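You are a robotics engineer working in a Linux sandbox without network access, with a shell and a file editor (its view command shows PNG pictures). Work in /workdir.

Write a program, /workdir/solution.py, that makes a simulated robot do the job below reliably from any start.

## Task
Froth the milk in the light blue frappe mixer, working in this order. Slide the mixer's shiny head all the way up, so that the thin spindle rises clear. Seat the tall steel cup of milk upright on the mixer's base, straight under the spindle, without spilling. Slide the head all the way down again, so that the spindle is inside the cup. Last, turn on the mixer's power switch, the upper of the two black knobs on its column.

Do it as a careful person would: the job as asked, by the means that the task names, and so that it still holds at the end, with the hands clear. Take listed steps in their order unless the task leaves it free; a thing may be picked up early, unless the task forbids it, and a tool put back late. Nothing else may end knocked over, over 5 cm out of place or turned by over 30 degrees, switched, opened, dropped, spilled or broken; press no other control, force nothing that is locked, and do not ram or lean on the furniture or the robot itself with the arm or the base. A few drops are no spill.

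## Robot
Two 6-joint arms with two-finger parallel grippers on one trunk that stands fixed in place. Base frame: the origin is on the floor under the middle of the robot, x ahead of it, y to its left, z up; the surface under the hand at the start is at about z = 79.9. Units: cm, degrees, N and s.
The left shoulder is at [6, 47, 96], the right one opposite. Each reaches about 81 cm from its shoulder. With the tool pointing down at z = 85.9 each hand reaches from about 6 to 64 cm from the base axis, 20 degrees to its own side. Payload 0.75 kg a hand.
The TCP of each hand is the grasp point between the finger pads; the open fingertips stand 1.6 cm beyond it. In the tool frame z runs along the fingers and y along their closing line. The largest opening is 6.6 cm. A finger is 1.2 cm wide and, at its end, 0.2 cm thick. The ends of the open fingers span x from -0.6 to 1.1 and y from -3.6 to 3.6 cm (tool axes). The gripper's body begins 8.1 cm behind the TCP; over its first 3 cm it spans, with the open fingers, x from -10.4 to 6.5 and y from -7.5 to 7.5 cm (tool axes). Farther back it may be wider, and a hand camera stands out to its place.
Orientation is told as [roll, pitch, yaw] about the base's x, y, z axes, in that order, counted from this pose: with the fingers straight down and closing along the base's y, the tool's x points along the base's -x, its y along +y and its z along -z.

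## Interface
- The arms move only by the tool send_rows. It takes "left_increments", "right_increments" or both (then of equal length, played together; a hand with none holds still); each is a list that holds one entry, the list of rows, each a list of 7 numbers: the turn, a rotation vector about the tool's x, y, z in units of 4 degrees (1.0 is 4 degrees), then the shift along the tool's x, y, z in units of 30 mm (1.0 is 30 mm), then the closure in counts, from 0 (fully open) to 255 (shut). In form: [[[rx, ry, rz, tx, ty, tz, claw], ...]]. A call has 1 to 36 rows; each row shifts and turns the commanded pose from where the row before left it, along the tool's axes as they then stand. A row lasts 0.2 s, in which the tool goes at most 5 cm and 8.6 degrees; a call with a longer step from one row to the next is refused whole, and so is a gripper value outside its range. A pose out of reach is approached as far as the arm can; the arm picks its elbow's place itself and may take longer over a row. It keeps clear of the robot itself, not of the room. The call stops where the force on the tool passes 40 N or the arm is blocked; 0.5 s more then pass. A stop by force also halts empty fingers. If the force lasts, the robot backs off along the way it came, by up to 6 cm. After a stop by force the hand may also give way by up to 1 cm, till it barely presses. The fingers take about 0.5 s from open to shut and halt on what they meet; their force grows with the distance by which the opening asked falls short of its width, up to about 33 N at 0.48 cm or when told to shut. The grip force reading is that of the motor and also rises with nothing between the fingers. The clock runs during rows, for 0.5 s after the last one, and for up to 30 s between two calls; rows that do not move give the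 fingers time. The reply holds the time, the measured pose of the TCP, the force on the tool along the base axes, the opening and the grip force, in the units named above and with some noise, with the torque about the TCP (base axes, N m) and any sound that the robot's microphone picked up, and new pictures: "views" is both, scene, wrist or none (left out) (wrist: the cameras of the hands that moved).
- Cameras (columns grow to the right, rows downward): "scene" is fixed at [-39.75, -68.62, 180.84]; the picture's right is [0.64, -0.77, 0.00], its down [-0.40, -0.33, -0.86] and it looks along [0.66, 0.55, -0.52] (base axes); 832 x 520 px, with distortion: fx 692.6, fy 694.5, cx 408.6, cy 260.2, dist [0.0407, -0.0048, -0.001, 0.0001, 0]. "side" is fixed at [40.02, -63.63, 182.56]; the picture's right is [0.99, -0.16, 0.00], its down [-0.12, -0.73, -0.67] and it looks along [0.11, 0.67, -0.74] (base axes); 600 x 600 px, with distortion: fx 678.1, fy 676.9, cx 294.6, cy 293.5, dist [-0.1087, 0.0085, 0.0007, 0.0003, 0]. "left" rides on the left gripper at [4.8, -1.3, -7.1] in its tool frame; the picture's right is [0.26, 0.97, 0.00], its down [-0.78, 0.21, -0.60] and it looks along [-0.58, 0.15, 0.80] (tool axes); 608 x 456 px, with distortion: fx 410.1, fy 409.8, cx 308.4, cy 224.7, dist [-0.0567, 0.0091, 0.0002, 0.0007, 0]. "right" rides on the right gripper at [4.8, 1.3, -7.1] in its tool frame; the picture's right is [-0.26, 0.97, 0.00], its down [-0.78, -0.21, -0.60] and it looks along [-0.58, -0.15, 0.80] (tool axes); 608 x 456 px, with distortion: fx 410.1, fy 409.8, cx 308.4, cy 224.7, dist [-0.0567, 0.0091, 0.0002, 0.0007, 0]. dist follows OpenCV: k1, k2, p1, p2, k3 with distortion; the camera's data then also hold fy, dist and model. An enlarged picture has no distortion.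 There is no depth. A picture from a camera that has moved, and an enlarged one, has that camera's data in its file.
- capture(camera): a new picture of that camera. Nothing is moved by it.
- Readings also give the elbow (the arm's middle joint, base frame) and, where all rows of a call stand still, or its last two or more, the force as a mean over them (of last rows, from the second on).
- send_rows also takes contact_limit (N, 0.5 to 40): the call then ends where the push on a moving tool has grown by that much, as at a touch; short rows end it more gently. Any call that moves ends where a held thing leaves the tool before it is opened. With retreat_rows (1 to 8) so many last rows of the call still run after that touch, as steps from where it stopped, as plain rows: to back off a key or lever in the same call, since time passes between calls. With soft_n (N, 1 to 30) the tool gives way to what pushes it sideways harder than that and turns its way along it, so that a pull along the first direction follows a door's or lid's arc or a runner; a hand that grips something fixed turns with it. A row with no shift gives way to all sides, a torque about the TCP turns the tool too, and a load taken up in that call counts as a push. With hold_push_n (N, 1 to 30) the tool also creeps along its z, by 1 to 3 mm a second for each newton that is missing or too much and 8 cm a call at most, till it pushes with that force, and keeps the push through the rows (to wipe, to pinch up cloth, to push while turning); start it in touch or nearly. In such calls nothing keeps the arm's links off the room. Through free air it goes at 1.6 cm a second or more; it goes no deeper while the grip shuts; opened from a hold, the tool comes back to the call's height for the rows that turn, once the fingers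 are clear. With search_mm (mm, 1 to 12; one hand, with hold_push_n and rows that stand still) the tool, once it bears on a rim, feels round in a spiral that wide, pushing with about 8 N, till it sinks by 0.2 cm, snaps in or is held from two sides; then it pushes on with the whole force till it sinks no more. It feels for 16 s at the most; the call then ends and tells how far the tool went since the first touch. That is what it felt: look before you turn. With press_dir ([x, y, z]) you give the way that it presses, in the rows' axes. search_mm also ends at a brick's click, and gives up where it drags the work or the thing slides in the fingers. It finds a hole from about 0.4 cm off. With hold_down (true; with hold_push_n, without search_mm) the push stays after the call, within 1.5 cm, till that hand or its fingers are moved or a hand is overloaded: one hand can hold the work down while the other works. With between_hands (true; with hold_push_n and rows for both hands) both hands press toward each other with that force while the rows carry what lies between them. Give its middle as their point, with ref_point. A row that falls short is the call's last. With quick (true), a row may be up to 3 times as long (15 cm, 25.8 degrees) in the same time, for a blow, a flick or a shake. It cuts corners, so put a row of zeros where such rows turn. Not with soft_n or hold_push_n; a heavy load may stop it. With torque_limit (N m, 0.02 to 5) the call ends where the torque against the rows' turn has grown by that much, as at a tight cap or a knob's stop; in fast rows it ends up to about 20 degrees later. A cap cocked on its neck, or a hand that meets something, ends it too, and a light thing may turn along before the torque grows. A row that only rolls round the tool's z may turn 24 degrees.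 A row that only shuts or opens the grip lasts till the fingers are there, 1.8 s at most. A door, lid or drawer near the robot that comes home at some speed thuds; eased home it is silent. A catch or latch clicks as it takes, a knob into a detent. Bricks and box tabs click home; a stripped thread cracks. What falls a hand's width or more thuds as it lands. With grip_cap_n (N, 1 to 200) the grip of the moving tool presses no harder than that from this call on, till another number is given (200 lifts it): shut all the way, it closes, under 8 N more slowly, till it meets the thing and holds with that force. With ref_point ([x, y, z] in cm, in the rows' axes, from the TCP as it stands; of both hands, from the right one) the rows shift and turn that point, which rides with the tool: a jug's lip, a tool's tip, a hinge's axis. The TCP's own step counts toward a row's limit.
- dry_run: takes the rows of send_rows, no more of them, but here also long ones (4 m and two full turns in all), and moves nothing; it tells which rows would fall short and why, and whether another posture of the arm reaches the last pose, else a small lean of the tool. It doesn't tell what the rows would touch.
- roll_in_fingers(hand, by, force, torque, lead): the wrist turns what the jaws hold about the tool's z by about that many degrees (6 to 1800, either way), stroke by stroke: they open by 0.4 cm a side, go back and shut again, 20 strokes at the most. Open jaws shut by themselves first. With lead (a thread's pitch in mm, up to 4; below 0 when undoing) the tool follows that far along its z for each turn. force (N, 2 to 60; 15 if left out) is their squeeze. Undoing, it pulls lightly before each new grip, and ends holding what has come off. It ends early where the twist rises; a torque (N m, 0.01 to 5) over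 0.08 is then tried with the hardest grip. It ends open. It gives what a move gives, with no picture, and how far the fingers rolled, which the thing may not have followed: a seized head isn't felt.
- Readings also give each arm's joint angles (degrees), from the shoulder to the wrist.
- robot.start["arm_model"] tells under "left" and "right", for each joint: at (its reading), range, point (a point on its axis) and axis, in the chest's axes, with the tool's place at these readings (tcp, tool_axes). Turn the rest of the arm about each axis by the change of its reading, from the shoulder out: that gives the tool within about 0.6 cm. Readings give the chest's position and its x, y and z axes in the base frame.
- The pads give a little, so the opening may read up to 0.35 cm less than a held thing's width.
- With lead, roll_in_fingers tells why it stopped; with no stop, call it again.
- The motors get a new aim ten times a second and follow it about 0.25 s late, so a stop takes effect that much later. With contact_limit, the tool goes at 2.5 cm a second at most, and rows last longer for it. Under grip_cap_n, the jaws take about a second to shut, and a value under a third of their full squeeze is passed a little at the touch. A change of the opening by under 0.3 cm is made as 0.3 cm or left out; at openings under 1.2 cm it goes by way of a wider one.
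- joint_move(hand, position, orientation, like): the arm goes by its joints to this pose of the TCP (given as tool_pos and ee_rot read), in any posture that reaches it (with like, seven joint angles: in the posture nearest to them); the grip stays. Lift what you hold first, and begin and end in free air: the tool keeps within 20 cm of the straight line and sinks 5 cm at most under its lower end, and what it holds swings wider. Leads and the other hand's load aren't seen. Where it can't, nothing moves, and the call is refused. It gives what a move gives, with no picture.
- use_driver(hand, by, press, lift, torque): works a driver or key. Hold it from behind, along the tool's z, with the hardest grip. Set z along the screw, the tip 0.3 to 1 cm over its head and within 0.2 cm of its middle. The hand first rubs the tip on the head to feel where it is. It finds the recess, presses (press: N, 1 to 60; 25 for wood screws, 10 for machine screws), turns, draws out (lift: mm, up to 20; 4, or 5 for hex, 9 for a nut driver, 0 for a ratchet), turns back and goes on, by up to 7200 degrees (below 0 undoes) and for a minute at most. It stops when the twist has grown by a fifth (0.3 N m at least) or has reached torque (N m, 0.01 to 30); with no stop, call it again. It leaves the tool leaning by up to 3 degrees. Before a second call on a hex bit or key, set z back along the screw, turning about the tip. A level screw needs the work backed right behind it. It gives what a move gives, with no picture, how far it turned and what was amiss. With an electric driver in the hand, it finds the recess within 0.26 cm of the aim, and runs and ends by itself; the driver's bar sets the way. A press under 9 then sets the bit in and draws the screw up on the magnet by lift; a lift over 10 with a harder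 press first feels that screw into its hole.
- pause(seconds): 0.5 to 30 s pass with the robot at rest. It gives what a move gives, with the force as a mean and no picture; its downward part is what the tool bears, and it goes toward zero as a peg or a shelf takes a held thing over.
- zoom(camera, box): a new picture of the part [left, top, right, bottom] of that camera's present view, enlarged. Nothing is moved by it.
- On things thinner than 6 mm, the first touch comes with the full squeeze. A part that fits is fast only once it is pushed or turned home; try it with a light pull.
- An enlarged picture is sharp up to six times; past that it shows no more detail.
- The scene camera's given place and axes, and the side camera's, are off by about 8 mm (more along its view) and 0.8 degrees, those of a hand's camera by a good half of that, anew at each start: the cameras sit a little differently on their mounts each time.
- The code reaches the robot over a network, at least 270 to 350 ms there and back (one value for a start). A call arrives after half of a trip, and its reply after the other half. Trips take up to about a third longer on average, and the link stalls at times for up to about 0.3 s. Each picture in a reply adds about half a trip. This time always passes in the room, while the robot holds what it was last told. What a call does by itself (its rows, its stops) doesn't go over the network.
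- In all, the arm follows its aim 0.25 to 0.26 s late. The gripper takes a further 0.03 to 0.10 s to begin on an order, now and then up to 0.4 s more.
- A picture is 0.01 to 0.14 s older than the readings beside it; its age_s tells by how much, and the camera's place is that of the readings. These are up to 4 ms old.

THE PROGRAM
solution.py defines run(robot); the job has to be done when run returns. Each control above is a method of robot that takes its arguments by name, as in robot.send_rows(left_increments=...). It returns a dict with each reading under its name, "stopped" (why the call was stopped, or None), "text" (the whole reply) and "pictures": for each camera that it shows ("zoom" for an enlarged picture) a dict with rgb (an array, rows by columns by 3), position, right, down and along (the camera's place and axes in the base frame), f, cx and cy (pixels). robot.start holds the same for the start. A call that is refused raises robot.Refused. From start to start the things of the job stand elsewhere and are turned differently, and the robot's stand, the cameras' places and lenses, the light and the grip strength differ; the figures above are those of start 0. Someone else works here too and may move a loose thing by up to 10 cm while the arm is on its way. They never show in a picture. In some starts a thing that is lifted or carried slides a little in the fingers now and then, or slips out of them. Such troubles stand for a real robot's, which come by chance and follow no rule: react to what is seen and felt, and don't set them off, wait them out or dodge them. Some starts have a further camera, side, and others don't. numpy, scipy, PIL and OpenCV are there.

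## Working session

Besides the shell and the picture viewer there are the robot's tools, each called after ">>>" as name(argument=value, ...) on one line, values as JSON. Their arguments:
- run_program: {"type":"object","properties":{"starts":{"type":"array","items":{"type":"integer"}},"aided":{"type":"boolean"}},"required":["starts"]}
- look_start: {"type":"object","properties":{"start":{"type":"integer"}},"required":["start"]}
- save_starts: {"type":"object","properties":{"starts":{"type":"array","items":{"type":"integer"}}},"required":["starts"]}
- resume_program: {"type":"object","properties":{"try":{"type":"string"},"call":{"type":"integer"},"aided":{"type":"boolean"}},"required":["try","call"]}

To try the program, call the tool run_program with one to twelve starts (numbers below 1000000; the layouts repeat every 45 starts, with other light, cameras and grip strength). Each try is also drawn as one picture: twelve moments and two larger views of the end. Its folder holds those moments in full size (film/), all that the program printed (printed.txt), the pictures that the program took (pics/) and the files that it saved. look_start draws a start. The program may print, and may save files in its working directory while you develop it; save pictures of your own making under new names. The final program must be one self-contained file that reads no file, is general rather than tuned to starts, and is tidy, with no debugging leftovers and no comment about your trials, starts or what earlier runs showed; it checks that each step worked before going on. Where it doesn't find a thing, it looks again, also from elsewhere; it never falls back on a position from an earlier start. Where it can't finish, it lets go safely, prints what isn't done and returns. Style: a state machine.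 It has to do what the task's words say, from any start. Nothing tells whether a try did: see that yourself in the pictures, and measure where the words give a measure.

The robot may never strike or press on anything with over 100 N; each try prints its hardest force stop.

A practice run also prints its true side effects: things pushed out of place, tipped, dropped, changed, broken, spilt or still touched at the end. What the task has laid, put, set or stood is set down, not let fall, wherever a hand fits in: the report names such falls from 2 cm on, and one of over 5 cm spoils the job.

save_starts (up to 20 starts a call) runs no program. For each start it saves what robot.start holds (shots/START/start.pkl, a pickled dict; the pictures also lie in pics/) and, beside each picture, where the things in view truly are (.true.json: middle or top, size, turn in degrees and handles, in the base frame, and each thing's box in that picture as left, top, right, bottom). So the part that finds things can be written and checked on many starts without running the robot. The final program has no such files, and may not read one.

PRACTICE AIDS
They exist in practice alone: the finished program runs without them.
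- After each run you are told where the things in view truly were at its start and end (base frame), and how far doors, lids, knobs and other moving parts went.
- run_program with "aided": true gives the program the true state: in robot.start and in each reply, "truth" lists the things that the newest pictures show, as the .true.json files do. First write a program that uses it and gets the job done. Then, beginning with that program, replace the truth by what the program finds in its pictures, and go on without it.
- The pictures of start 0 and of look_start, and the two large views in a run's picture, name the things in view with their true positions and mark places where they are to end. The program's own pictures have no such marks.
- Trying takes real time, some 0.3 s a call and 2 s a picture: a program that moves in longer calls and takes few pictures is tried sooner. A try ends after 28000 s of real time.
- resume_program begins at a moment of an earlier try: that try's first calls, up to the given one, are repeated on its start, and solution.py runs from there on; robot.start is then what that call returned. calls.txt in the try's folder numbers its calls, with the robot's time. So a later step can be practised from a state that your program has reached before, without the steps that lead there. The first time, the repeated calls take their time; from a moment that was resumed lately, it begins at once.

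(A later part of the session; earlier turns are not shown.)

```bash
cd /workdir && cat src/d_arm.py src/e_plans.py
```

```text
# ---------------------------------------------------------------------------- the arm

SHOULDERS = {"left": np.array([6.0, 47.0, 96.0]), "right": np.array([6.0, -47.0, 96.0])}
UPPER_ARM, FOREARM, HAND, ELBOW_BEND = 30.59, 30.0, 20.0, 11.25
JOINT_LOW = np.array([-110, -90, 26, -168, 10, -168])
JOINT_HIGH = np.array([110, 69, 160, 168, 122, 168])
JOINT_STOPS = np.array([[-174, -103, 14, -173, -104, -173], [174, 69.5, 177, 173, 125, 173]])
STRETCHED_ELBOW, WOUND_UP = 70, 150
JOINT_STIFFNESS = np.array([3.8, 4.0, 14.0, 1.0, 2.0, 0.3])

# How far the joints' readings, the mixer's first pose and the camera's mount are likely to be off.
JOINT_ERRORS = np.array([1.0, 0.3, 0.4, 2.6, 1.8, 2.8])
MIXER_ERRORS = np.array([3.0, 3.0, 2.0, 0.35, 0.3, 1.5])
MOUNT_ERRORS = np.array([0.06, 0.06, 0.12, 0.25, 0.25, 0.25])

# The hand as balls: x, y, z in the tool's frame and a radius.
FINGER_BALLS = np.array([[0.4, 0.1, 1.1, 0.5], [0.3, 0.6, -0.8, 1.1], [0, 1.5, -3.5, 2], [0, 2, -6.5, 2.4]])
BODY_BALLS = np.array([[0, -5.2, -9.8, 2.4], [0, 5.2, -9.8, 2.4], [0, 0, -12, 4], [0, 0, -16, 4],
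                       [4.6, 0, -8, 2.3], [-7.4, 0, -10.5, 3.3], [-4.5, 0, -13, 3]])


class GiveUp(Exception):
    """The job cannot go on."""


class Stopped(Exception):
    """A move has ended against something."""


def links(shoulder, q):
    """The elbow, the wrist and the tool's pose in the base frame."""
    outward = heading(q[0])
    upper, fore = math.radians(q[1] + ELBOW_BEND), math.radians(q[1] + q[2])
    elbow = shoulder + UPPER_ARM * (math.sin(upper) * outward + math.cos(upper) * EZ)
    wrist = elbow + FOREARM * (math.sin(fore) * outward + math.cos(fore) * EZ)
    arm, hand = Rotation.from_euler("ZYZ", [[q[0], q[1] + q[2], 0], q[3:]], degrees=True).as_matrix()
    return elbow, wrist, frame(arm @ hand, wrist + HAND * arm @ hand[:, 2])


def solve_joints(shoulder, pose):
    """The joints for a tool pose in the base frame; the elbow is straight if it is out of reach."""
    reach = pose[:3, 3] - HAND * pose[:3, 2] - shoulder
    length = norm(reach)
    slope = math.degrees(math.acos(reach[2] / length))
    upper, fore = (math.degrees(math.acos(min(1, (a * a + length * length - b * b) / (2 * a * length))))
                   for a, b in ((UPPER_ARM, FOREARM), (FOREARM, UPPER_ARM)))
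    hand = (turn(EZ, bearing(reach)) @ turn(EY, slope + fore)).T @ pose[:3, :3]
    wrist = map(bearing, (hand[:, 2], [hand[2, 2], norm(hand[:2, 2])], [-hand[2, 0], hand[2, 1]]))
    return np.array([bearing(reach), slope - upper - ELBOW_BEND, upper + fore + ELBOW_BEND, *wrist])


def straight(*poses):
    """Closely spaced poses along straight lines through the given ones."""
    path = [poses[0]]
    for a, b in zip(poses, poses[1:]):
        step = untwist(inv(a) @ b)
        count = math.ceil(max(norm(step[:3]) / 1.5, norm(step[3:]) / 5, 1))
        path += [a @ twist(step * k / count) for k in range(1, count + 1)]
    return path


def detours(start, goal):
    """Paths between two postures: the direct one, then ones that draw the arm in and straighten its wrist."""
    dice, ends = np.random.default_rng(0), np.array([start, goal])
    for width in np.minimum(np.arange(200) / 15, 1):
        folded = [0, -35, dice.uniform(100, 150), 0, 12, 0]
        shares = dice.random((2, 2)) @ [[0, 1, 1, 0, 0, 0], [0, 0, 0, 0, 1, 0]]
        vias = ends + width * (shares * (folded - ends) + dice.normal(size=(2, 6)) * [6, 6, 6, 4, 8, 8])
        corners = [start, *np.clip(vias, JOINT_LOW, JOINT_HIGH), goal]
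        yield np.vstack([np.linspace(a, b, 2 + int(abs((b - a) / [2, 2, 3, 6, 6, 8]).max()))[1:]
                         for a, b in zip(corners, corners[1:])])


def spread_about(point, shift, swing):
    """Twists for errors of a pose: shifts, and turns about a point."""
    spread = np.diag([shift] * 3 + [swing] * 3)
    spread[:3, 3:] = np.cross(point, np.eye(3)).T * math.radians(swing)
    return spread


def solid(low, high, radius=0.0):
    """An obstacle: a box, widened sideways by a radius."""
    return np.r_[low, high, radius]


class Arm:
    """One arm, which learns from its camera where it truly is against the mixer."""

    def __init__(self, robot, side):
        self.robot, self.side, self.shoulder = robot, side, SHOULDERS[side]
        self.reply = robot.start
        self.home = self.goal = self.measured
        self.claw = 0
        self.sense = np.zeros(6)
        self.learnt_leads = np.zeros((2, 6))
        self.trim, self.push = np.zeros(6), np.zeros(3)
        self.command = links(self.shoulder, self.home + self.leads(self.home)[1] * [0, 1, 1, 0, 0, 0])[2]
        self.mount = self.finger_mount = self.mixer = self.first_mixer = None
        self.errors = np.zeros(18)
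        self.sightings = []

    # What the arm knows

    def read(self, name):
        return np.array(self.reply[f"{self.side}_{name}"], float)

    def read_pose(self):
        axes = Rotation.from_euler("xyz", self.read("ee_rot"), degrees=True).as_matrix() @ TOOL_DOWN
        return frame(axes, self.read("tool_pos"))

    @property
    def measured(self):
        return solve_joints(self.shoulder, self.read_pose())

    @property
    def pose(self):
        return self.pose_at(self.measured)

    @property
    def opening(self):
        return float(self.read("grip_width"))

    @property
    def root(self):
        return at(inv(self.mixer), self.shoulder)

    def pose_at(self, q):
        return inv(self.mixer) @ links(self.shoulder, q + self.errors[:6])[2]

    def joints_for(self, pose):
        return solve_joints(self.shoulder, self.mixer @ pose) - self.errors[:6]

    def facing(self, point):
        return bearing(point - self.root)

    def distance(self, point):
        return norm((point - self.root)[:2])

    def expect_mixer(self, mixer):
        self.first_mixer, self.sightings = mixer, []
        self.set_errors(np.zeros(18))

    def set_errors(self, errors):
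        self.errors = errors
        self.mixer = self.first_mixer @ twist(errors[6:12])
        self.mount = twist(errors[12:]) @ self.finger_mount

    def picture(self):
        self.reply = {**self.reply, **self.robot.capture(camera=self.side)}
        return self.reply["pictures"][self.side]

    def find_mount(self):
        """Learn how the camera sits, turning the hand for another background if need be."""
        for roll in (0, 40, -40):
            if roll:
                self.follow([self.home + [0, 0, 0, 0, 0, roll]], 3)
            self.finger_mount, share = fit_mount(self.picture(), self.side)
            if share > 0.7:
                return
        raise GiveUp(f"the {self.side} camera does not show its fingers")

    def glance(self):
        """A view placed in the mixer's frame by the arm's readings."""
        view = View(self.picture())
        view.mask_fingers(self.finger_mount, self.opening)
        view.pose = self.pose @ self.mount
        return view

    def look(self, screens):
        """A view placed by what it shows of the mixer, which also refines the arm's errors."""
        view = self.glance()
        shift, swing, reach = ((3.0, 4.0, 100), (1.0, 2.0, 40), (0.6, 1.0, 20), (0.3, 0.6, 0))[
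            min(len(self.sightings), 3)]
        count, share, weights = fit_outline(view, view.paint(), lambda eye: mixer_outline(eye, screens),
                                            spread_about(view.eye, shift, swing), reach)
        if count >= (50 if reach else 20) and share > 0.55:
            play = spread_about(view.eye, 0.06, 0.18)
            values, axes = np.linalg.eigh(weights @ inv(np.eye(6) + play @ play.T @ weights))
            self.sightings.append((self.measured, inv(view.pose), (axes * np.sqrt(abs(values))).T))
            self.calibrate()
        else:
            view.pose = self.pose @ self.mount
        return view

    def calibrate(self):
        likely = np.r_[JOINT_ERRORS, MIXER_ERRORS, MOUNT_ERRORS]

        def misfit(errors):
            self.set_errors(errors)
            return np.concatenate([errors / likely] + [
                softened(weight @ untwist(self.pose_at(q) @ self.mount @ seen), 2.5)
                for q, seen, weight in self.sightings])

        self.set_errors(least_squares(misfit, self.errors).x)

    # Planning

    def clearance(self, q, obstacles, opening, fingertips=True):
        elbow, wrist, pose = links(self.shoulder, q + self.errors[:6])
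        finger = FINGER_BALLS[0 if fingertips else 2:]
        hand = np.vstack([*both_fingers(finger[:, :3], opening), BODY_BALLS[:, :3]])
        centres = at(inv(self.mixer), np.vstack([at(pose, hand), np.linspace(wrist, elbow, 7)]))[:, None]
        radii = np.r_[finger[:, 3], finger[:, 3], BODY_BALLS[:, 3], [4.2] * 7]
        gaps = np.maximum(np.maximum(obstacles[:, :3] - centres, centres - obstacles[:, 3:6]), 0)
        sideways = np.maximum(norm(gaps[..., :2], axis=-1) - obstacles[:, 6], 0)
        return (np.hypot(sideways, gaps[..., 2]).min(1) - radii).min()

    def strain(self, path, obstacles, opening, room, fingertips=True):
        """A cost for joint values that come near their limits or within room of an obstacle."""
        path = np.array(path)
        spare = np.minimum(path - JOINT_LOW, JOINT_HIGH - path).min(0)
        if spare.min() < 0 or abs(np.diff(path, axis=0)).max(initial=0) > 100:
            return np.inf
        gap = min(self.clearance(q, obstacles, opening, fingertips) for q in path)
        if gap < 0:
            return np.inf
        cramp = np.maximum(1 - spare / [16, 16, 36, 16, 16, 16], 0) ** 2 @ [3, 3, 10, 3, 3, 3]
        return cramp + max(1 - gap / room, 0) ** 2 * 8

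    def choose(self, options, obstacles, opening, room, fingertips=True):
        """Of (cost, poses) options, the poses that cost least with their strain, or None."""
        best, least = None, np.inf
        for cost, poses in sorted(options, key=lambda option: option[0]):
            if cost >= least:
                break
            path = [self.joints_for(pose) for pose in poses]
            cost += self.strain(path, obstacles, opening, room, fingertips)
            if cost < least:
                best, least = poses, cost
        return best

    # Moving

    def leads(self, q):
        """How far each joint's command must run ahead of it, against friction, in either sense."""
        lean = math.sin(math.radians(q[1] + ELBOW_BEND))
        return self.learnt_leads + [[-0.2, -1.75 - 1.35 * lean, -1.0, -0.2, -0.3, -0.2],
                                    [0.2, 0.05 - 0.55 * lean, -0.2, 0.2, 0.1, 0.2]]

    def levers(self, q):
        """For each joint, the tool's shift and turn (in its own axes) for one degree."""
        back = inv(self.pose_at(q))
        return np.array([untwist(back @ self.pose_at(q + step)) for step in np.eye(6) / 10]) * 10

    def bend(self, q, push):
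        """How far the soft joints give way when the tool pushes with this force."""
        return np.degrees(self.levers(q)[:, :3] @ (push @ self.pose_at(q)[:3, :3]) / 100) / JOINT_STIFFNESS

    def send(self, commands):
        """Play the commanded poses, one row each."""
        rows = []
        for command in commands:
            step = untwist(inv(self.command) @ command)
            count = math.ceil(max(norm(step[:3]) / 4.7, norm(step[3:]) / 8.2, 1))
            for k in range(count):
                row = untwist(inv(twist(step * k / count)) @ twist(step * (k + 1) / count))
                rows.append([*(row[3:] / 4).tolist(), *(row[:3] / 3).tolist(), self.claw])
            self.command = command
        for k in range(0, len(rows), 36):
            self.reply = self.robot.send_rows(**{f"{self.side}_increments": [rows[k:k + 36]]})
            if self.reply["stopped"]:
                self.rest()
                sag = self.leads(self.goal).mean(0) * [0, 1, 0, 0, 0, 0]
                self.command = links(self.shoulder, self.goal + sag)[2]
                raise Stopped(self.reply["stopped"])

    def milestones(self, path):
        """How far it is from the present goal to each of these joint values, turns counted in."""
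        path = np.array([self.goal, *path])
        poses = [links(self.shoulder, q)[2] for q in path]
        steps = np.array([untwist(inv(a) @ b) for a, b in zip(poses, poses[1:])])
        return np.cumsum(1e-6 + np.max([norm(steps[:, :3], axis=1), norm(steps[:, 3:], axis=1) / 2,
                                        abs(np.diff(path, axis=0)).max(1) / 3], axis=0))

    def glide(self, path, speed, push=None):
        """Ease through joint values at about this speed (cm a row), ending with this push on the work."""
        marks, path = np.r_[0, self.milestones(path)], np.array([self.goal, *path])
        count = math.ceil(marks[-1] / speed) + 3
        pace = np.minimum(np.minimum(np.arange(count), np.arange(count)[::-1]) + 0.5, 3)
        commands = []
        old_push, self.push = self.push, self.push if push is None else np.array(push, float)
        for share in np.cumsum(pace) / pace.sum():
            q = np.array([np.interp(share * marks[-1], marks, joint) for joint in path.T])
            self.sense = np.clip(self.sense + (q - self.goal) / 0.08, -1, 1)
            self.goal = q
            back, forth = self.leads(q)
            lead = self.trim + back + (forth - back) * (1 + self.sense) / 2
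            if old_push.any() or self.push.any():
                lead += self.bend(q, old_push + share * (self.push - old_push))
            commands.append(links(self.shoulder, np.clip(q + lead, *JOINT_STOPS))[2])
        self.send(commands)

    def follow(self, path, speed, push=None):
        """Glide along the path. A stretched arm's own friction may stop it: go on while that gains ground."""
        while True:
            to_go, opening = self.milestones(path)[-1], self.opening
            try:
                return self.glide(path, speed, push)
            except Stopped:
                passed = norm(np.array(path) - self.goal, axis=1).argmin()
                path = path[min(passed + 1, len(path) - 1):]
                left = self.milestones(path)[-1]
                if self.goal[2] > STRETCHED_ELBOW or left > to_go - 0.1 or self.opening < opening / 2:
                    raise
                if left < 0.5:
                    return None

    def line(self, *poses, speed=1.5, push=None):
        path = straight(self.pose_at(self.goal), *poses)[1:]
        self.follow([self.joints_for(pose) for pose in path], speed, push)

    def settle(self, tolerance=0.2):
        """Work off what friction has left between the tool and its goal, sparing the sticky shoulder."""
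        weights, reluctance = np.repeat([1, 0.1], 3), np.diag([0.1, 20, 0.1, 0.05, 0.05, 0.05])
        goal = self.goal
        for _ in range(5):
            miss = untwist(inv(self.pose) @ self.pose_at(goal))
            if not tolerance < norm(miss[:3]) < 2.5:
                break
            step = np.linalg.lstsq(np.vstack([(self.levers(goal) * weights).T, reluctance]),
                                   np.r_[miss * weights, np.zeros(6)], rcond=None)[0]
            self.trim += step
            self.sense = np.clip(self.sense + step / 0.25, -1, 1)
            with contextlib.suppress(Stopped):
                self.glide([goal], 1)

    def travel(self, goal, obstacles):
        """Go to joint values through free air."""
        start = self.goal
        ends = [self.clearance(q, obstacles, self.opening) for q in (start, goal)]
        best, most = None, -np.inf
        for path in detours(start, goal):
            growth = 0.25 * np.arange(-1, len(path) - 1)
            wanted = np.minimum(np.minimum(ends[0] + growth, ends[1] + growth[::-1]), 4)
            spare = min(self.clearance(q, obstacles, self.opening) - gap for q, gap in zip(path, wanted))
            if spare > most + 0.2:
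                best, most = path, spare
            if most > -0.3:
                break
        if most < -2.5:
            raise GiveUp(f"the {self.side} arm has no free way")
        self.trim = np.zeros(6)
        self.follow(best, 3.5)
        self.learn_lag(self.sense * (abs(goal - start) > 3))

    def learn_lag(self, moved):
        """Put a small lag in free air down to friction, and a large one to a command that was cut short."""
        for rows in (0, 4):
            self.send([self.command] * rows)
            miss = inv(self.pose_at(self.goal)) @ self.pose
            if norm(untwist(miss) / np.repeat([1.6, 2.4], 3)) < 1:
                lag = np.clip(self.goal - self.measured, -1, 1)
                self.learnt_leads += 0.4 * lag * [moved < -0.9, moved > 0.9]
                return
        self.command = self.command @ miss

    def grip(self, opening):
        """Set the fingers' opening; gives the opening that they reach."""
        self.claw = round(SHUT * (1 - opening / FULL_OPENING))
        self.send([self.command] * 3)
        return self.opening

    def rest(self):
        """Take the place where the tool is for its goal."""
        self.goal, self.sense, self.trim = self.measured, np.zeros(6), np.zeros(6)

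    def relax(self):
        """Stop pressing on whatever the tool touches."""
        self.rest()
        with contextlib.suppress(Stopped):
            self.glide([self.goal], 1, push=np.zeros(3))


# ---------------------------------------------------------------------------- plans

# The cup's way: perhaps to a relay spot that both arms reach, to the gate before the base,
# up onto a porch beside the head, and from there sliding to the seat under the spindle.
RELAY_SPOTS = np.array([[x, y, COUNTER] for x in (-16, -19, -22, -25) for y in range(-10, 18, 3)])
GATE = np.array([-14.5, 0.0, COUNTER])
PORCHES = np.array([[-4.4, 4.6, 0.0], [-4.4, -4.6, 0.0]])
SEAT = np.zeros(3)
WORKTOP = np.array([[-40.0, -30.0], [22.0, 56.0]])
BAR_OPENING, RIM_OPENING, FIN_OPENING = 4.4, 2.8, 2.6
PUSH_HEIGHT, PUSH_OPENINGS = 4.0, (4.8, 3.2, 6.2)


def fixed_obstacles():
    """The counter, the wall, the rows of machines to either side and the mixer's body."""
    return [solid([-38, -300, -80], [30, 300, COUNTER]), solid([24, -300, -80], [99, 300, 99]),
            solid([-14.5, 38, -80], [99, 300, 65]), solid([-13, -300, -80], [99, -26.5, 42]),
            solid(*BASE), solid(*COLUMN), solid(*PANEL),
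            solid(*(FIN + SPEED_KNOB)), solid(*(FIN + POWER_KNOB))]


def head_obstacles(lift):
    def round_part(low, high, radius):
        return solid(EZ * (low + lift), EZ * (high + lift), radius)

    return [round_part(19, 27, 5), round_part(27, 30, 4), round_part(1, 19, 0.3),
            solid(*(CARRIAGE + EZ * lift)), solid(*(HANDLE + EZ * lift))]


def cup_obstacle(foot, handle):
    reach = CUP_RADIUS if handle is not None else 7.2
    parts = [solid(foot, foot + EZ * CUP_HEIGHT, reach)]
    if handle is not None:
        grip = foot + 6 * heading(handle)
        parts.append(solid(grip, grip + EZ * 10.6, 1.2))
    return parts


def viewpoints(arm, target, distance, pitch, swing, rolls):
    """Options for the hand's pose that put the target in the middle of its camera's picture."""
    for nearer, steeper, aside, roll in itertools.product(
            (0, -0.15, 0.15, 0.3, -0.4, -0.8), (0, -10, 10, 20, -20), (0, -12, 12, -25, 25), rolls):
        axes = aim(arm.facing(target) + swing + aside, pitch + steeper, roll) @ turn(EY, 36)
        pose = frame(axes, target - axes @ at(arm.mount, EZ * distance * (1 - nearer)))
        yield 4 * abs(nearer) + abs(steeper) / 12 + abs(aside) / 20 + abs(roll) / 200, [pose]


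def bar_grasp(yaw, pitch, roll, lift):
    axes = turn(EY, pitch) @ aim(yaw, 0, roll)
    return frame(axes, BAR + EZ * lift - axes @ [0.4, 0, 0.2])


def levered(arm, q, place):
    """Joints that bring the held bar to a place by tipping the hand.

    The shoulder stays and the elbow gives way to the load, so that their friction helps to bear it.
    """
    pose = arm.pose_at(q)
    wanted = q[1:3] + [0, 0.12 * (place - pose[:3, 3])[2]]

    def joints(angles):
        return arm.joints_for(frame(turn(EY, angles[0]) @ pose[:3, :3] @ turn(EY, angles[1]), place))

    def misfit(angles):
        new = joints(angles)
        return np.r_[new[1:3] - wanted, np.maximum(abs(q + wrap(new - q)) - WOUND_UP, 0) / 3, angles / 200]

    return joints(least_squares(misfit, [0, 0]).x)


def bar_options(arm, lift, end):
    """Options for the hand's poses: before the bar, on it, at the end of its way and drawn back."""
    def pitch(height):
        return 29 - 3.7 * height

    for aside, roll in itertools.product((-34, -27, -20, -14, 14, 20, 27, 34), (-90, 90)):
        yaws = [arm.facing(BAR) + aside + np.sign(aside) * 0.6 * height for height in (lift, end)]
        first, last = (bar_grasp(yaw, pitch(height), roll, height) for yaw, height in zip(yaws, (lift, end)))
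        yield (np.mean(yaws) / 30) ** 2 + 4 / abs(aside), [backed(first, 7), first, last, backed(last, 7)]


def rim_grasp(foot, yaw, pitch, side):
    """The pinch on the cup's rim, on its left (side 1) or right (side -1) as the hand sees it.

    A flatter hand dips in less far, or its inner finger would wedge against the rim and tilt the cup.
    """
    depth = min(2.2 * math.tan(math.radians(pitch - 10)), 2.1)
    corner = foot + 0.6 * heading(yaw) + side * 3.35 * heading(yaw + 90) + EZ * (CUP_HEIGHT - depth)
    return frame(aim(yaw, pitch), corner - aim(yaw, pitch) @ FINGER_CORNERS[2])


def off_the_rim(pose):
    """The way of the opened hand out of the cup."""
    back = -heading(bearing(pose[:, 2]))
    return [shifted(pose, 0.8 * back + 3 * EZ), shifted(pose, 8 * back + 4.5 * EZ)]


def overhangs(foot):
    """Whether a cup set down here would topple over the base's edge."""
    return -2.5 < np.maximum(BASE[0] - foot, foot - BASE[1])[:2].max() < CUP_RADIUS + 0.7


def carry_route(start, end):
    """Places for the cup's foot: low over the counter, round the base, and onto it from the front."""
    low = EZ * 1.4
    route = [start, start + low]
    climbs = end[2] > start[2]
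    last = GATE + EY * np.clip(start[1], end[1] - 3, end[1] + 3) if climbs else end
    if ray_entry(start, last[None], grown(BASE, CUP_RADIUS + 2))[0] < 1 and abs(start[1]) > BASE[1, 1]:
        route.append(GATE + low + EY * np.sign(start[1]) * 15)
    if climbs:
        return route + [last + low, last * [1, 1, 0] + EZ, end + 0.6 * EZ, end]
    return route + [end + low, end]


def carry_options(arm, start, end, handle):
    """Options for the hand's poses: two above the cup, those that hold it, and two that leave it."""
    route = carry_route(start, end)
    to_go = np.array([norm((foot - end)[:2]) for foot in route])
    for pitch, side, first, last in itertools.product(
            (58, 54, 50, 46, 42, 37, 31, 66), (-1, 1), (0, -15, 15, -28, 28, -42, 42), (0, -12, 12, -24, 24)):
        if first * last < 0:
            continue
        pinched = arm.facing(start) + first + 90 * side
        crowding = max(0, 1 - abs(wrap(handle - pinched - 10 * side)) / 75)
        asides = last + (first - last) * np.minimum(to_go / np.clip(to_go[0], 0.01, 14), 1)
        poses = [rim_grasp(foot, arm.facing(foot) + aside, pitch, side) for foot, aside in zip(route, asides)]
        cost = ((pitch - 58) / 9) ** 2 + (abs(first) + abs(last) + abs(first - last)) / 80 + 20 * crowding
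        yield cost, [*off_the_rim(poses[0])[::-1], *poses, *off_the_rim(poses[-1])]


def push_options(start, handle, opening):
    """Options for the poses in which the spread fingertips come to the cup and slide it to the seat."""
    for aside, pitch in itertools.product((0, -10, 10, -20, 20), (32, 24, 40)):
        yaw = bearing(SEAT - start) + aside
        handle_span = abs(math.sin(math.radians(handle - yaw))) * np.array([CUP_RADIUS, 7.2]) + [-0.9, 0.9]
        crowded = abs(wrap(handle - yaw)) > 90 and handle_span[0] < opening / 2 < handle_span[1]
        tips = EZ * PUSH_HEIGHT - (math.sqrt(CUP_RADIUS ** 2 - opening ** 2 / 4) + 0.2) * heading(yaw)
        last = frame(aim(yaw, pitch), tips - aim(yaw, pitch) @ FINGER_CORNERS[1])
        yield (abs(aside) / 15 + abs(pitch - 32) / 15 + (np.inf if crowded else 0),
               [backed(shifted(last, start), 7), shifted(last, start - 1.2 * heading(yaw)),
                shifted(last, 0.7 * unit(start)), last])


def knob_options(angle):
    """Options for the hand's poses: before the power knob, rolling its fin to the stop, and drawn back."""
    tips = np.vstack(both_fingers(FINGER_CORNERS[1:3], 1.8))
    for yaw, pitch, flip in itertools.product(range(8, 45, 4), range(-10, 41, 5), (1, -1)):
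        along, rolls = aim(yaw, pitch)[:, 2], []
        for turned in np.linspace(angle, KNOB_TRAVEL + 15, 5):
            closing = flip * unit(np.cross(turn(EX, turned) @ EZ, along))
            rolls.append(np.c_[np.cross(closing, along), closing, along])
        lead = max((tips @ axes[0]).max() for axes in rolls)
        poses = [frame(axes, np.r_[KNOB_DISC - lead, (POWER_KNOB - 1.1 * along)[1:]]) for axes in rolls]
        yield (yaw ** 2 + 0.6 * pitch ** 2) / 400, [backed(poses[0], 8), *poses, backed(poses[-1], 8)]
```

```bash
cd /workdir && cat src/f_job.py
```

```text
# ---------------------------------------------------------------------------- the job

class State(enum.Enum):
    FIND_MIXER = "find the mixer"
    RAISE_HEAD = "raise the head"
    FIND_CUP = "find the cup"
    CARRY_CUP = "put the cup on the base"
    SEAT_CUP = "seat the cup under the spindle"
    LOWER_HEAD = "lower the head"
    SWITCH_ON = "turn on the power"
    FROTH = "let the milk froth"
    DONE = "done"


ATTEMPTS = {State.FIND_MIXER: 2, State.RAISE_HEAD: 5, State.FIND_CUP: 12, State.CARRY_CUP: 12,
            State.SEAT_CUP: 9, State.LOWER_HEAD: 4, State.SWITCH_ON: 7, State.FROTH: 3}
SEAT_TOLERANCE, SLIDE_TOLERANCE, HEAD_TOLERANCE, KNOB_TOLERANCE = 0.6, 0.7, 0.3, 5
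FROTH_TIME = 15
EASY_REACH = 68
EMPTY = 0.1
ANY_ROLL = (0, -70, 70, -110, 110, -150, 150)


class Job:
    """The state machine. Each state's method does its step, checks it and names the next state."""

    def __init__(self, robot):
        self.robot = robot
        self.arms = [Arm(robot, side) for side in SHOULDERS]
        self.cameras = [name for name in ("scene", "side") if name in robot.start["pictures"]]
        self.mixer_in = {}
        self.lift = 0.0
        self.cup, self.doubted = None, []
        self.votes = np.zeros(len(HANDLE_ANGLES))
        self.visits = dict.fromkeys(State, 0)

    def run(self):
        steps = {State.FIND_MIXER: self.find_mixer, State.RAISE_HEAD: self.raise_head,
                 State.FIND_CUP: self.find_cup, State.CARRY_CUP: self.carry_cup,
                 State.SEAT_CUP: self.seat_cup, State.LOWER_HEAD: self.lower_head,
                 State.SWITCH_ON: self.switch_on, State.FROTH: self.froth}
        state = State.FIND_MIXER
        try:
            while state is not State.DONE:
                self.visits[state] += 1
                if self.visits[state] > ATTEMPTS[state]:
                    raise GiveUp("it kept failing")
                try:
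                    state = steps[state]()
                except Stopped:
                    self.back_off()
            print("Done: the cup is seated, the head is down and the power is on.")
        except (GiveUp, self.robot.Refused) as trouble:
            left = list(State)[list(State).index(state):-1]
            print(f"Could not {state.value}: {trouble}. Not done: {', '.join(s.value for s in left)}.")
            if self.arm.claw == SHUT:
                self.back_off()
        for arm in self.arms:
            with contextlib.suppress(GiveUp, Stopped, self.robot.Refused):
                self.withdraw(arm)

    # What is where

    @property
    def handle(self):
        return HANDLE_ANGLES[self.votes.argmax()]

    @property
    def cup_on_base(self):
        return self.cup[2] > COUNTER

    def obstacles(self, cup=True, head=True):
        parts = fixed_obstacles() + (head_obstacles(self.lift) if head else [])
        if cup and self.cup is not None:
            parts += cup_obstacle(self.cup, self.handle if self.votes.max() > 4 else None)
        elif cup:
            parts.append(solid([*WORKTOP[0], COUNTER], [*WORKTOP[1], COUNTER + CUP_HEIGHT]))
        return np.array(parts)

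    def screens(self):
        return head_boxes(self.lift) + ([] if self.cup is None else [cup_box(self.cup)])

    def look_at(self, arm, target, distance, pitch, swing=0, rolls=(0,)):
        room = 5 if arm.sightings else 10
        poses = arm.choose(viewpoints(arm, np.array(target), distance, pitch, swing, rolls),
                           self.obstacles(), FULL_OPENING, room)
        if poses:
            arm.travel(arm.joints_for(poses[0]), self.obstacles())
        if arm.claw:
            arm.grip(FULL_OPENING)
        return arm.look(self.screens())

    def zoom(self, camera, centre, radius):
        """An enlarged view from a fixed camera, placed in the mixer's frame; None if out of sight."""
        whole = View(self.robot.start["pictures"][camera])
        whole.pose = inv(self.mixer_in[camera]) @ whole.pose
        half = radius * whole.pixels_per_cm(centre)
        box = np.clip(whole.project(centre) + [[-half], [half]], 0, whole.size).astype(int)
        if (box[1] - box[0]).min() < half:
            return None
        view = View(self.robot.zoom(camera=camera, box=box.ravel().tolist())["pictures"]["zoom"])
        view.pose = inv(self.mixer_in[camera]) @ view.pose
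        return view

    def use(self, arm):
        """Hand the work to this arm: the other one makes room, and this one gets its bearings."""
        if arm is not self.arm:
            self.withdraw(self.arm)
        self.arm = arm
        outward = 1 if arm.side == "left" else -1
        for distance, pitch, swing, roll in ((50, 19, 0, 0), (42, 14, 25, -30), (42, 19, -20, 30),
                                             (34, 9, 0, 0), (56, 26, 0, 0)):
            if len(arm.sightings) < 4:
                self.look_at(arm, (4, -2, 16), distance, pitch, swing * outward, [roll * outward])
        return len(arm.sightings) >= 3

    def back_off(self):
        """Come clear of whatever has stopped the hand."""
        with contextlib.suppress(Stopped):
            self.arm.grip(max(self.arm.opening, RIM_OPENING))
            self.arm.line(backed(self.arm.pose, 6))

    def withdraw(self, arm):
        if arm.mixer is not None and abs(arm.goal - arm.home).max() > 3:
            arm.travel(arm.home, self.obstacles())

    def nearest_arm(self, point):
        return min(self.arms, key=lambda arm: arm.distance(point))

    # Finding the mixer

    def find_mixer(self):
        for arm in self.arms:
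            arm.find_mount()
        for camera in self.cameras:
            mixer = locate_mixer(View(self.robot.capture(camera=camera)["pictures"][camera]))
            if mixer is not None:
                self.mixer_in[camera] = mixer
        mixer = next(iter(self.mixer_in.values())) if self.mixer_in else self.sweep_for_mixer()
        if mixer is None:
            return State.FIND_MIXER
        for arm in self.arms:
            arm.expect_mixer(upright(mixer, mixer[2, 3]))
        if not self.use(self.nearest_arm(POWER_KNOB)):
            self.withdraw(self.arm)
            return State.FIND_MIXER
        for arm in self.arms:
            if arm is not self.arm:
                arm.expect_mixer(upright(self.arm.mixer, self.arm.mixer[2, 3]))
        return State.RAISE_HEAD

    def sweep_for_mixer(self):
        """Look round with the hands' cameras, close to the robot."""
        for arm in self.arms:
            mixer = None
            for swing in (35, 10, 60):
                inward = -np.sign(arm.shoulder[1]) * swing
                arm.follow([np.array([inward, -35, 110, 0, 70, 0])], 3)
                view = View(arm.picture())
                view.mask_fingers(arm.finger_mount, arm.opening)
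                mixer = locate_mixer(view, tilt=3)
                if mixer is not None:
                    break
            arm.follow([arm.home], 3)
            if mixer is not None:
                return mixer
        return None

    # The head

    def raise_head(self):
        return State.FIND_CUP if self.slide_head(HEAD_TRAVEL) else State.RAISE_HEAD

    def lower_head(self):
        return State.SWITCH_ON if self.slide_head(0.0) else State.LOWER_HEAD

    def measure_lift(self):
        score, lift = 0.2, None
        for distance, swing in ((36, 0), (30, -20), (42, 20)):
            seen = head_lift(self.look_at(self.arm, (0, -2, 20 + self.lift / 2), distance, 10, swing))
            if seen[0] > score:
                score, lift = seen
            if score > 0.4:
                break
        if lift is None:
            raise GiveUp("the head is not to be seen")
        self.lift = float(np.clip(lift, 0, HEAD_TRAVEL))

    def slide_head(self, end):
        """Take the head by its bar and slide it against its stop; True if it is then seen there."""
        self.use(self.nearest_arm(POWER_KNOB))
        arm = self.arm
        poses = arm.choose(bar_options(arm, self.lift, end), self.obstacles(head=False), BAR_OPENING, 4)
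        if not poses:
            raise GiveUp("the head's bar is out of reach")
        arm.travel(arm.joints_for(poses[0]), self.obstacles())
        arm.grip(BAR_OPENING)
        arm.line(backed(poses[1], 3))
        arm.settle(0.4)
        arm.line(poses[1], speed=1)
        stop_felt = 0.6 < arm.grip(0) < 2.6 and self.pull_bar(end)
        arm.relax()
        arm.grip(BAR_OPENING)
        arm.line(backed(arm.pose, 7))
        self.measure_lift()
        return abs(self.lift - end) < HEAD_TOLERANCE * (1 if stop_felt else 0.4)

    def pull_bar(self, end):
        """Lead the held bar on in short steps, easing off sideways strain; True if it meets its stop."""
        arm, sense = self.arm, 1 if end > HEAD_TRAVEL / 2 else -1
        lowest = arm.pose[:3, 3] - EZ * self.lift
        push, stalls = 14.0 * sense, 0
        for count in range(24):
            q, before = arm.measured, self.lift
            step = (np.clip(sense * (end - self.lift) + 1.2, 1.2, 2.4) + 0.5 * stalls) * sense
            arm.rest()
            with contextlib.suppress(Stopped):
                arm.glide([levered(arm, q, lowest + EZ * (self.lift + step))], 1, push=EZ * push)
            self.lift = arm.pose[2, 3] - lowest[2]
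            gain = sense * (self.lift - before)
            if gain < 0.1 and count > 1 and sense * (end - self.lift) < 0.7:
                return True
            stalls = stalls + 1 if gain < 0.3 else 0
            if stalls >= 5 or abs(arm.measured).max() > WOUND_UP - 2:
                break
            push = np.clip(push + 6 * (arm.measured - q)[1], -24, 24)
            sideways = arm.read("contact_force") @ arm.mixer[:3, :3] * [1, 1, 0]
            lowest += 0.008 * sideways
        return False

    # The cup

    def find_cup(self):
        """Get a first idea of the cup's place, from the fixed cameras or else from the hands'."""
        last, self.cup = self.cup, None
        for view, area in self.cup_searches(last):
            score, foot = find_cups(view, area)[0]
            if score > 0.58:
                self.cup, self.votes = foot, handle_votes(view, foot)
                return State.SEAT_CUP if self.cup_on_base else State.CARRY_CUP
        raise GiveUp("the cup is not to be seen")

    def cup_searches(self, last):
        for camera in self.mixer_in:
            view = self.zoom(camera, np.r_[WORKTOP.mean(0), 0], 48)
            for _, foot in find_cups(view, WORKTOP, 3) if view else ():
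                close = self.zoom(camera, foot + EZ * 6, 12)
                if close:
                    yield close, square(foot, 3)
        spots = [(-18, 14, 4), (-4, 24, 4), (-24, 36, 4), (-28, 0, 4), (-6, -12, 4)]
        for spot in spots if last is None else [last + EZ * 7, *spots]:
            if self.use(self.nearest_arm(spot)):
                yield self.look_at(self.arm, spot, 42, 50, 0, ANY_ROLL), np.clip(square(spot, 28), *WORKTOP)

    def inspect_cup(self):
        """Measure the cup's place from close by; False if it is not there."""
        for distance, pitch, swing in ((26, 50, 0), (34, 50, 15), (26, 40, -15), (26, 50, 0)):
            view = self.look_at(self.arm, self.cup + EZ * 9, distance, pitch, swing, ANY_ROLL)
            score, foot = find_cups(view, square(self.cup, 13))[0]
            if score < 0.6:
                continue
            moved = norm((foot - self.cup)[:2])
            self.votes = self.votes * (0.7 if moved < 2 else 0) + handle_votes(view, foot)
            self.cup = np.r_[foot[:2], support(foot)]
            if moved < 4:
                return True
        return False

    def plan_carry(self):
        """The arm that carries the cup next and its poses: onto the base, or else within reach."""
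        carrier, seater = self.nearest_arm(self.cup), self.nearest_arm(SEAT)
        moves = []
        for arm in (seater, carrier):
            porch = min(PORCHES, key=arm.distance)
            if all(arm is nearest or arm.distance(place) < EASY_REACH
                   for place, nearest in ((self.cup, carrier), (porch, seater))):
                moves.append((arm, porch))

        def stretch(spot):
            return max(seater.distance(spot), carrier.distance(spot), 60) + norm(spot) / 9

        if not self.cup_on_base:
            moves += [(carrier, spot) for spot in sorted(RELAY_SPOTS, key=stretch)[:6]]
        for arm, end in moves:
            options = carry_options(arm, self.cup, end, self.handle)
            poses = arm.choose(options, self.obstacles(cup=False), RIM_OPENING, 2)
            if poses:
                return arm, poses
        raise GiveUp("the cup is out of reach")

    def carry_cup(self):
        if not self.use(self.plan_carry()[0]) or not self.inspect_cup():
            return State.FIND_CUP
        arm, poses = self.plan_carry()
        if arm is not self.arm:
            return State.CARRY_CUP
        arm.travel(arm.joints_for(poses[0]), self.obstacles())
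        arm.grip(RIM_OPENING)
        arm.line(poses[1])
        arm.settle()
        if not self.cup_has_stayed():
            arm.line(poses[0])
            return State.CARRY_CUP
        arm.line(poses[2], speed=0.7)
        too_high = arm.pose[2, 3] - poses[2][2, 3]
        if too_high < 0.6 and EMPTY < arm.grip(0) < 1.3:
            self.bring_cup([shifted(pose, EZ * too_high) for pose in poses[3:-3]])
        arm.grip(RIM_OPENING)
        arm.line(*off_the_rim(arm.pose), speed=1)
        return State.SEAT_CUP if self.cup_on_base else State.CARRY_CUP

    def cup_has_stayed(self):
        """A last look from just above the rim. A doubt about one place is raised only once."""
        score, foot = find_cups(self.arm.look(self.screens()), square(self.cup, 4))[0]
        if any(norm(place - self.cup) < 0.8 for place in self.doubted + ([foot] if score > 0.5 else [])):
            return True
        self.doubted.append(self.cup)
        return False

    def measure_slide(self, held):
        """How far the cup, taken with its foot at this place in the hand, is seen to hang lower."""
        arm = self.arm
        score, drop = rim_drop(arm.glance(), at(arm.pose, FINGER_CORNERS[2]), at(arm.pose, held))
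        return max(drop, 0.0) if score > 0.5 else 0.0

    def bring_cup(self, poses):
        """Carry the pinched cup through the poses for as long as it hardly slides; set it down."""
        arm, first = self.arm, self.arm.pose
        held, reached, firm = at(inv(first), self.cup), None, None
        standing, slid = self.measure_slide(held), 0.0
        for pose in poses:
            try:
                arm.line(shifted(pose, EZ * slid), speed=1.3, push=EZ * CUP_WEIGHT)
            except Stopped:
                if arm.opening > EMPTY and reached is not None and overhangs(at(arm.pose, held)):
                    with contextlib.suppress(Stopped):
                        arm.line(reached)
                break
            reached, firm = pose, firm or max(0.75 * arm.opening, EMPTY)
            if arm.opening > firm:
                arm.settle(0.4)
            slid = max(self.measure_slide(held) - standing, 0.0)
            if arm.opening <= firm or slid > SLIDE_TOLERANCE:
                break
        foot = self.set_down(at(inv(first), self.cup - EZ * slid))
        turned = wrap(bearing(arm.pose[:, 1]) - bearing(first[:, 1]))
        self.cup, self.votes = np.r_[foot[:2], support(foot)], np.roll(self.votes, round(turned / 3))

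    def set_down(self, held):
        """Lower the cup, its foot at this place in the hand, till it stands; gives the foot's place."""
        arm, before = self.arm, np.inf
        foot = at(arm.pose, held)
        with contextlib.suppress(Stopped):
            while arm.opening > EMPTY and support(foot) + 0.15 < foot[2] < before - 0.12:
                arm.line(shifted(arm.pose_at(arm.goal), EZ * (support(foot) - foot[2] - 0.1)), speed=0.5)
                foot, before = at(arm.pose, held), foot[2]
        arm.relax()
        return foot

    def seat_cup(self):
        """Slide the cup over the base till it is seen under the spindle."""
        if not self.inspect_cup():
            return State.FIND_CUP
        if not self.cup_on_base:
            return State.CARRY_CUP
        if norm(self.cup - SEAT) < SEAT_TOLERANCE:
            return State.LOWER_HEAD
        arms = sorted(self.arms, key=lambda arm: arm is not self.arm)
        for arm, opening in itertools.product(arms, PUSH_OPENINGS):
            options = push_options(self.cup, self.handle, opening)
            poses = arm.choose(options, self.obstacles(cup=False), opening, 1.5)
            if poses and self.use(arm):
                arm.travel(arm.joints_for(poses[0]), self.obstacles())
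                arm.grip(opening)
                for pose, speed in zip(poses[1:], (1.5, 0.5, 0.5)):
                    arm.line(pose, speed=speed)
                    arm.settle()
                arm.line(backed(poses[-1], 8))
                self.cup = SEAT
                return State.SEAT_CUP
        return State.LOWER_HEAD if norm(self.cup - SEAT) < 1.6 * SEAT_TOLERANCE else State.CARRY_CUP

    # The power switch

    def measure_knob(self):
        for distance, pitch, swing in ((26, 14, 0), (22, 19, 15), (30, 24, 25)):
            aside = max(18 - self.arm.facing(POWER_KNOB), 0)
            view = self.look_at(self.arm, POWER_KNOB - 3 * EZ, distance, pitch, swing + aside)
            contrast, angle = knob_angle(view)
            if contrast > 60:
                return angle
        raise GiveUp("the power knob is not to be seen")

    def switch_on(self):
        """Roll the power knob's fin clockwise till it is seen at its stop."""
        self.use(self.nearest_arm(POWER_KNOB))
        arm, angle = self.arm, self.measure_knob()
        if angle > KNOB_TRAVEL - KNOB_TOLERANCE:
            return State.FROTH
        poses = arm.choose(knob_options(angle), self.obstacles(), FIN_OPENING, 1.5, fingertips=False)
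        if not poses:
            raise GiveUp("the power knob is out of reach")
        arm.grip(FIN_OPENING)
        arm.travel(arm.joints_for(poses[0]), self.obstacles())
        arm.line(backed(poses[1], 2.5))
        arm.settle()
        with contextlib.suppress(Stopped):
            arm.line(poses[1], speed=0.5)
        arm.relax()
        if 0.4 < arm.grip(0) < 2.2:
            with contextlib.suppress(Stopped):
                arm.glide([arm.goal + arm.joints_for(poses[-2]) - arm.joints_for(poses[1])], 2.5)
            arm.relax()
        arm.grip(FIN_OPENING)
        arm.line(backed(arm.pose, 9))
        return State.SWITCH_ON

    def froth(self):
        """Take the hand away and give the mixer its time."""
        self.withdraw(self.arm)
        self.robot.pause(seconds=FROTH_TIME)
        return State.DONE


def run(robot):
    Job(robot).run()
```

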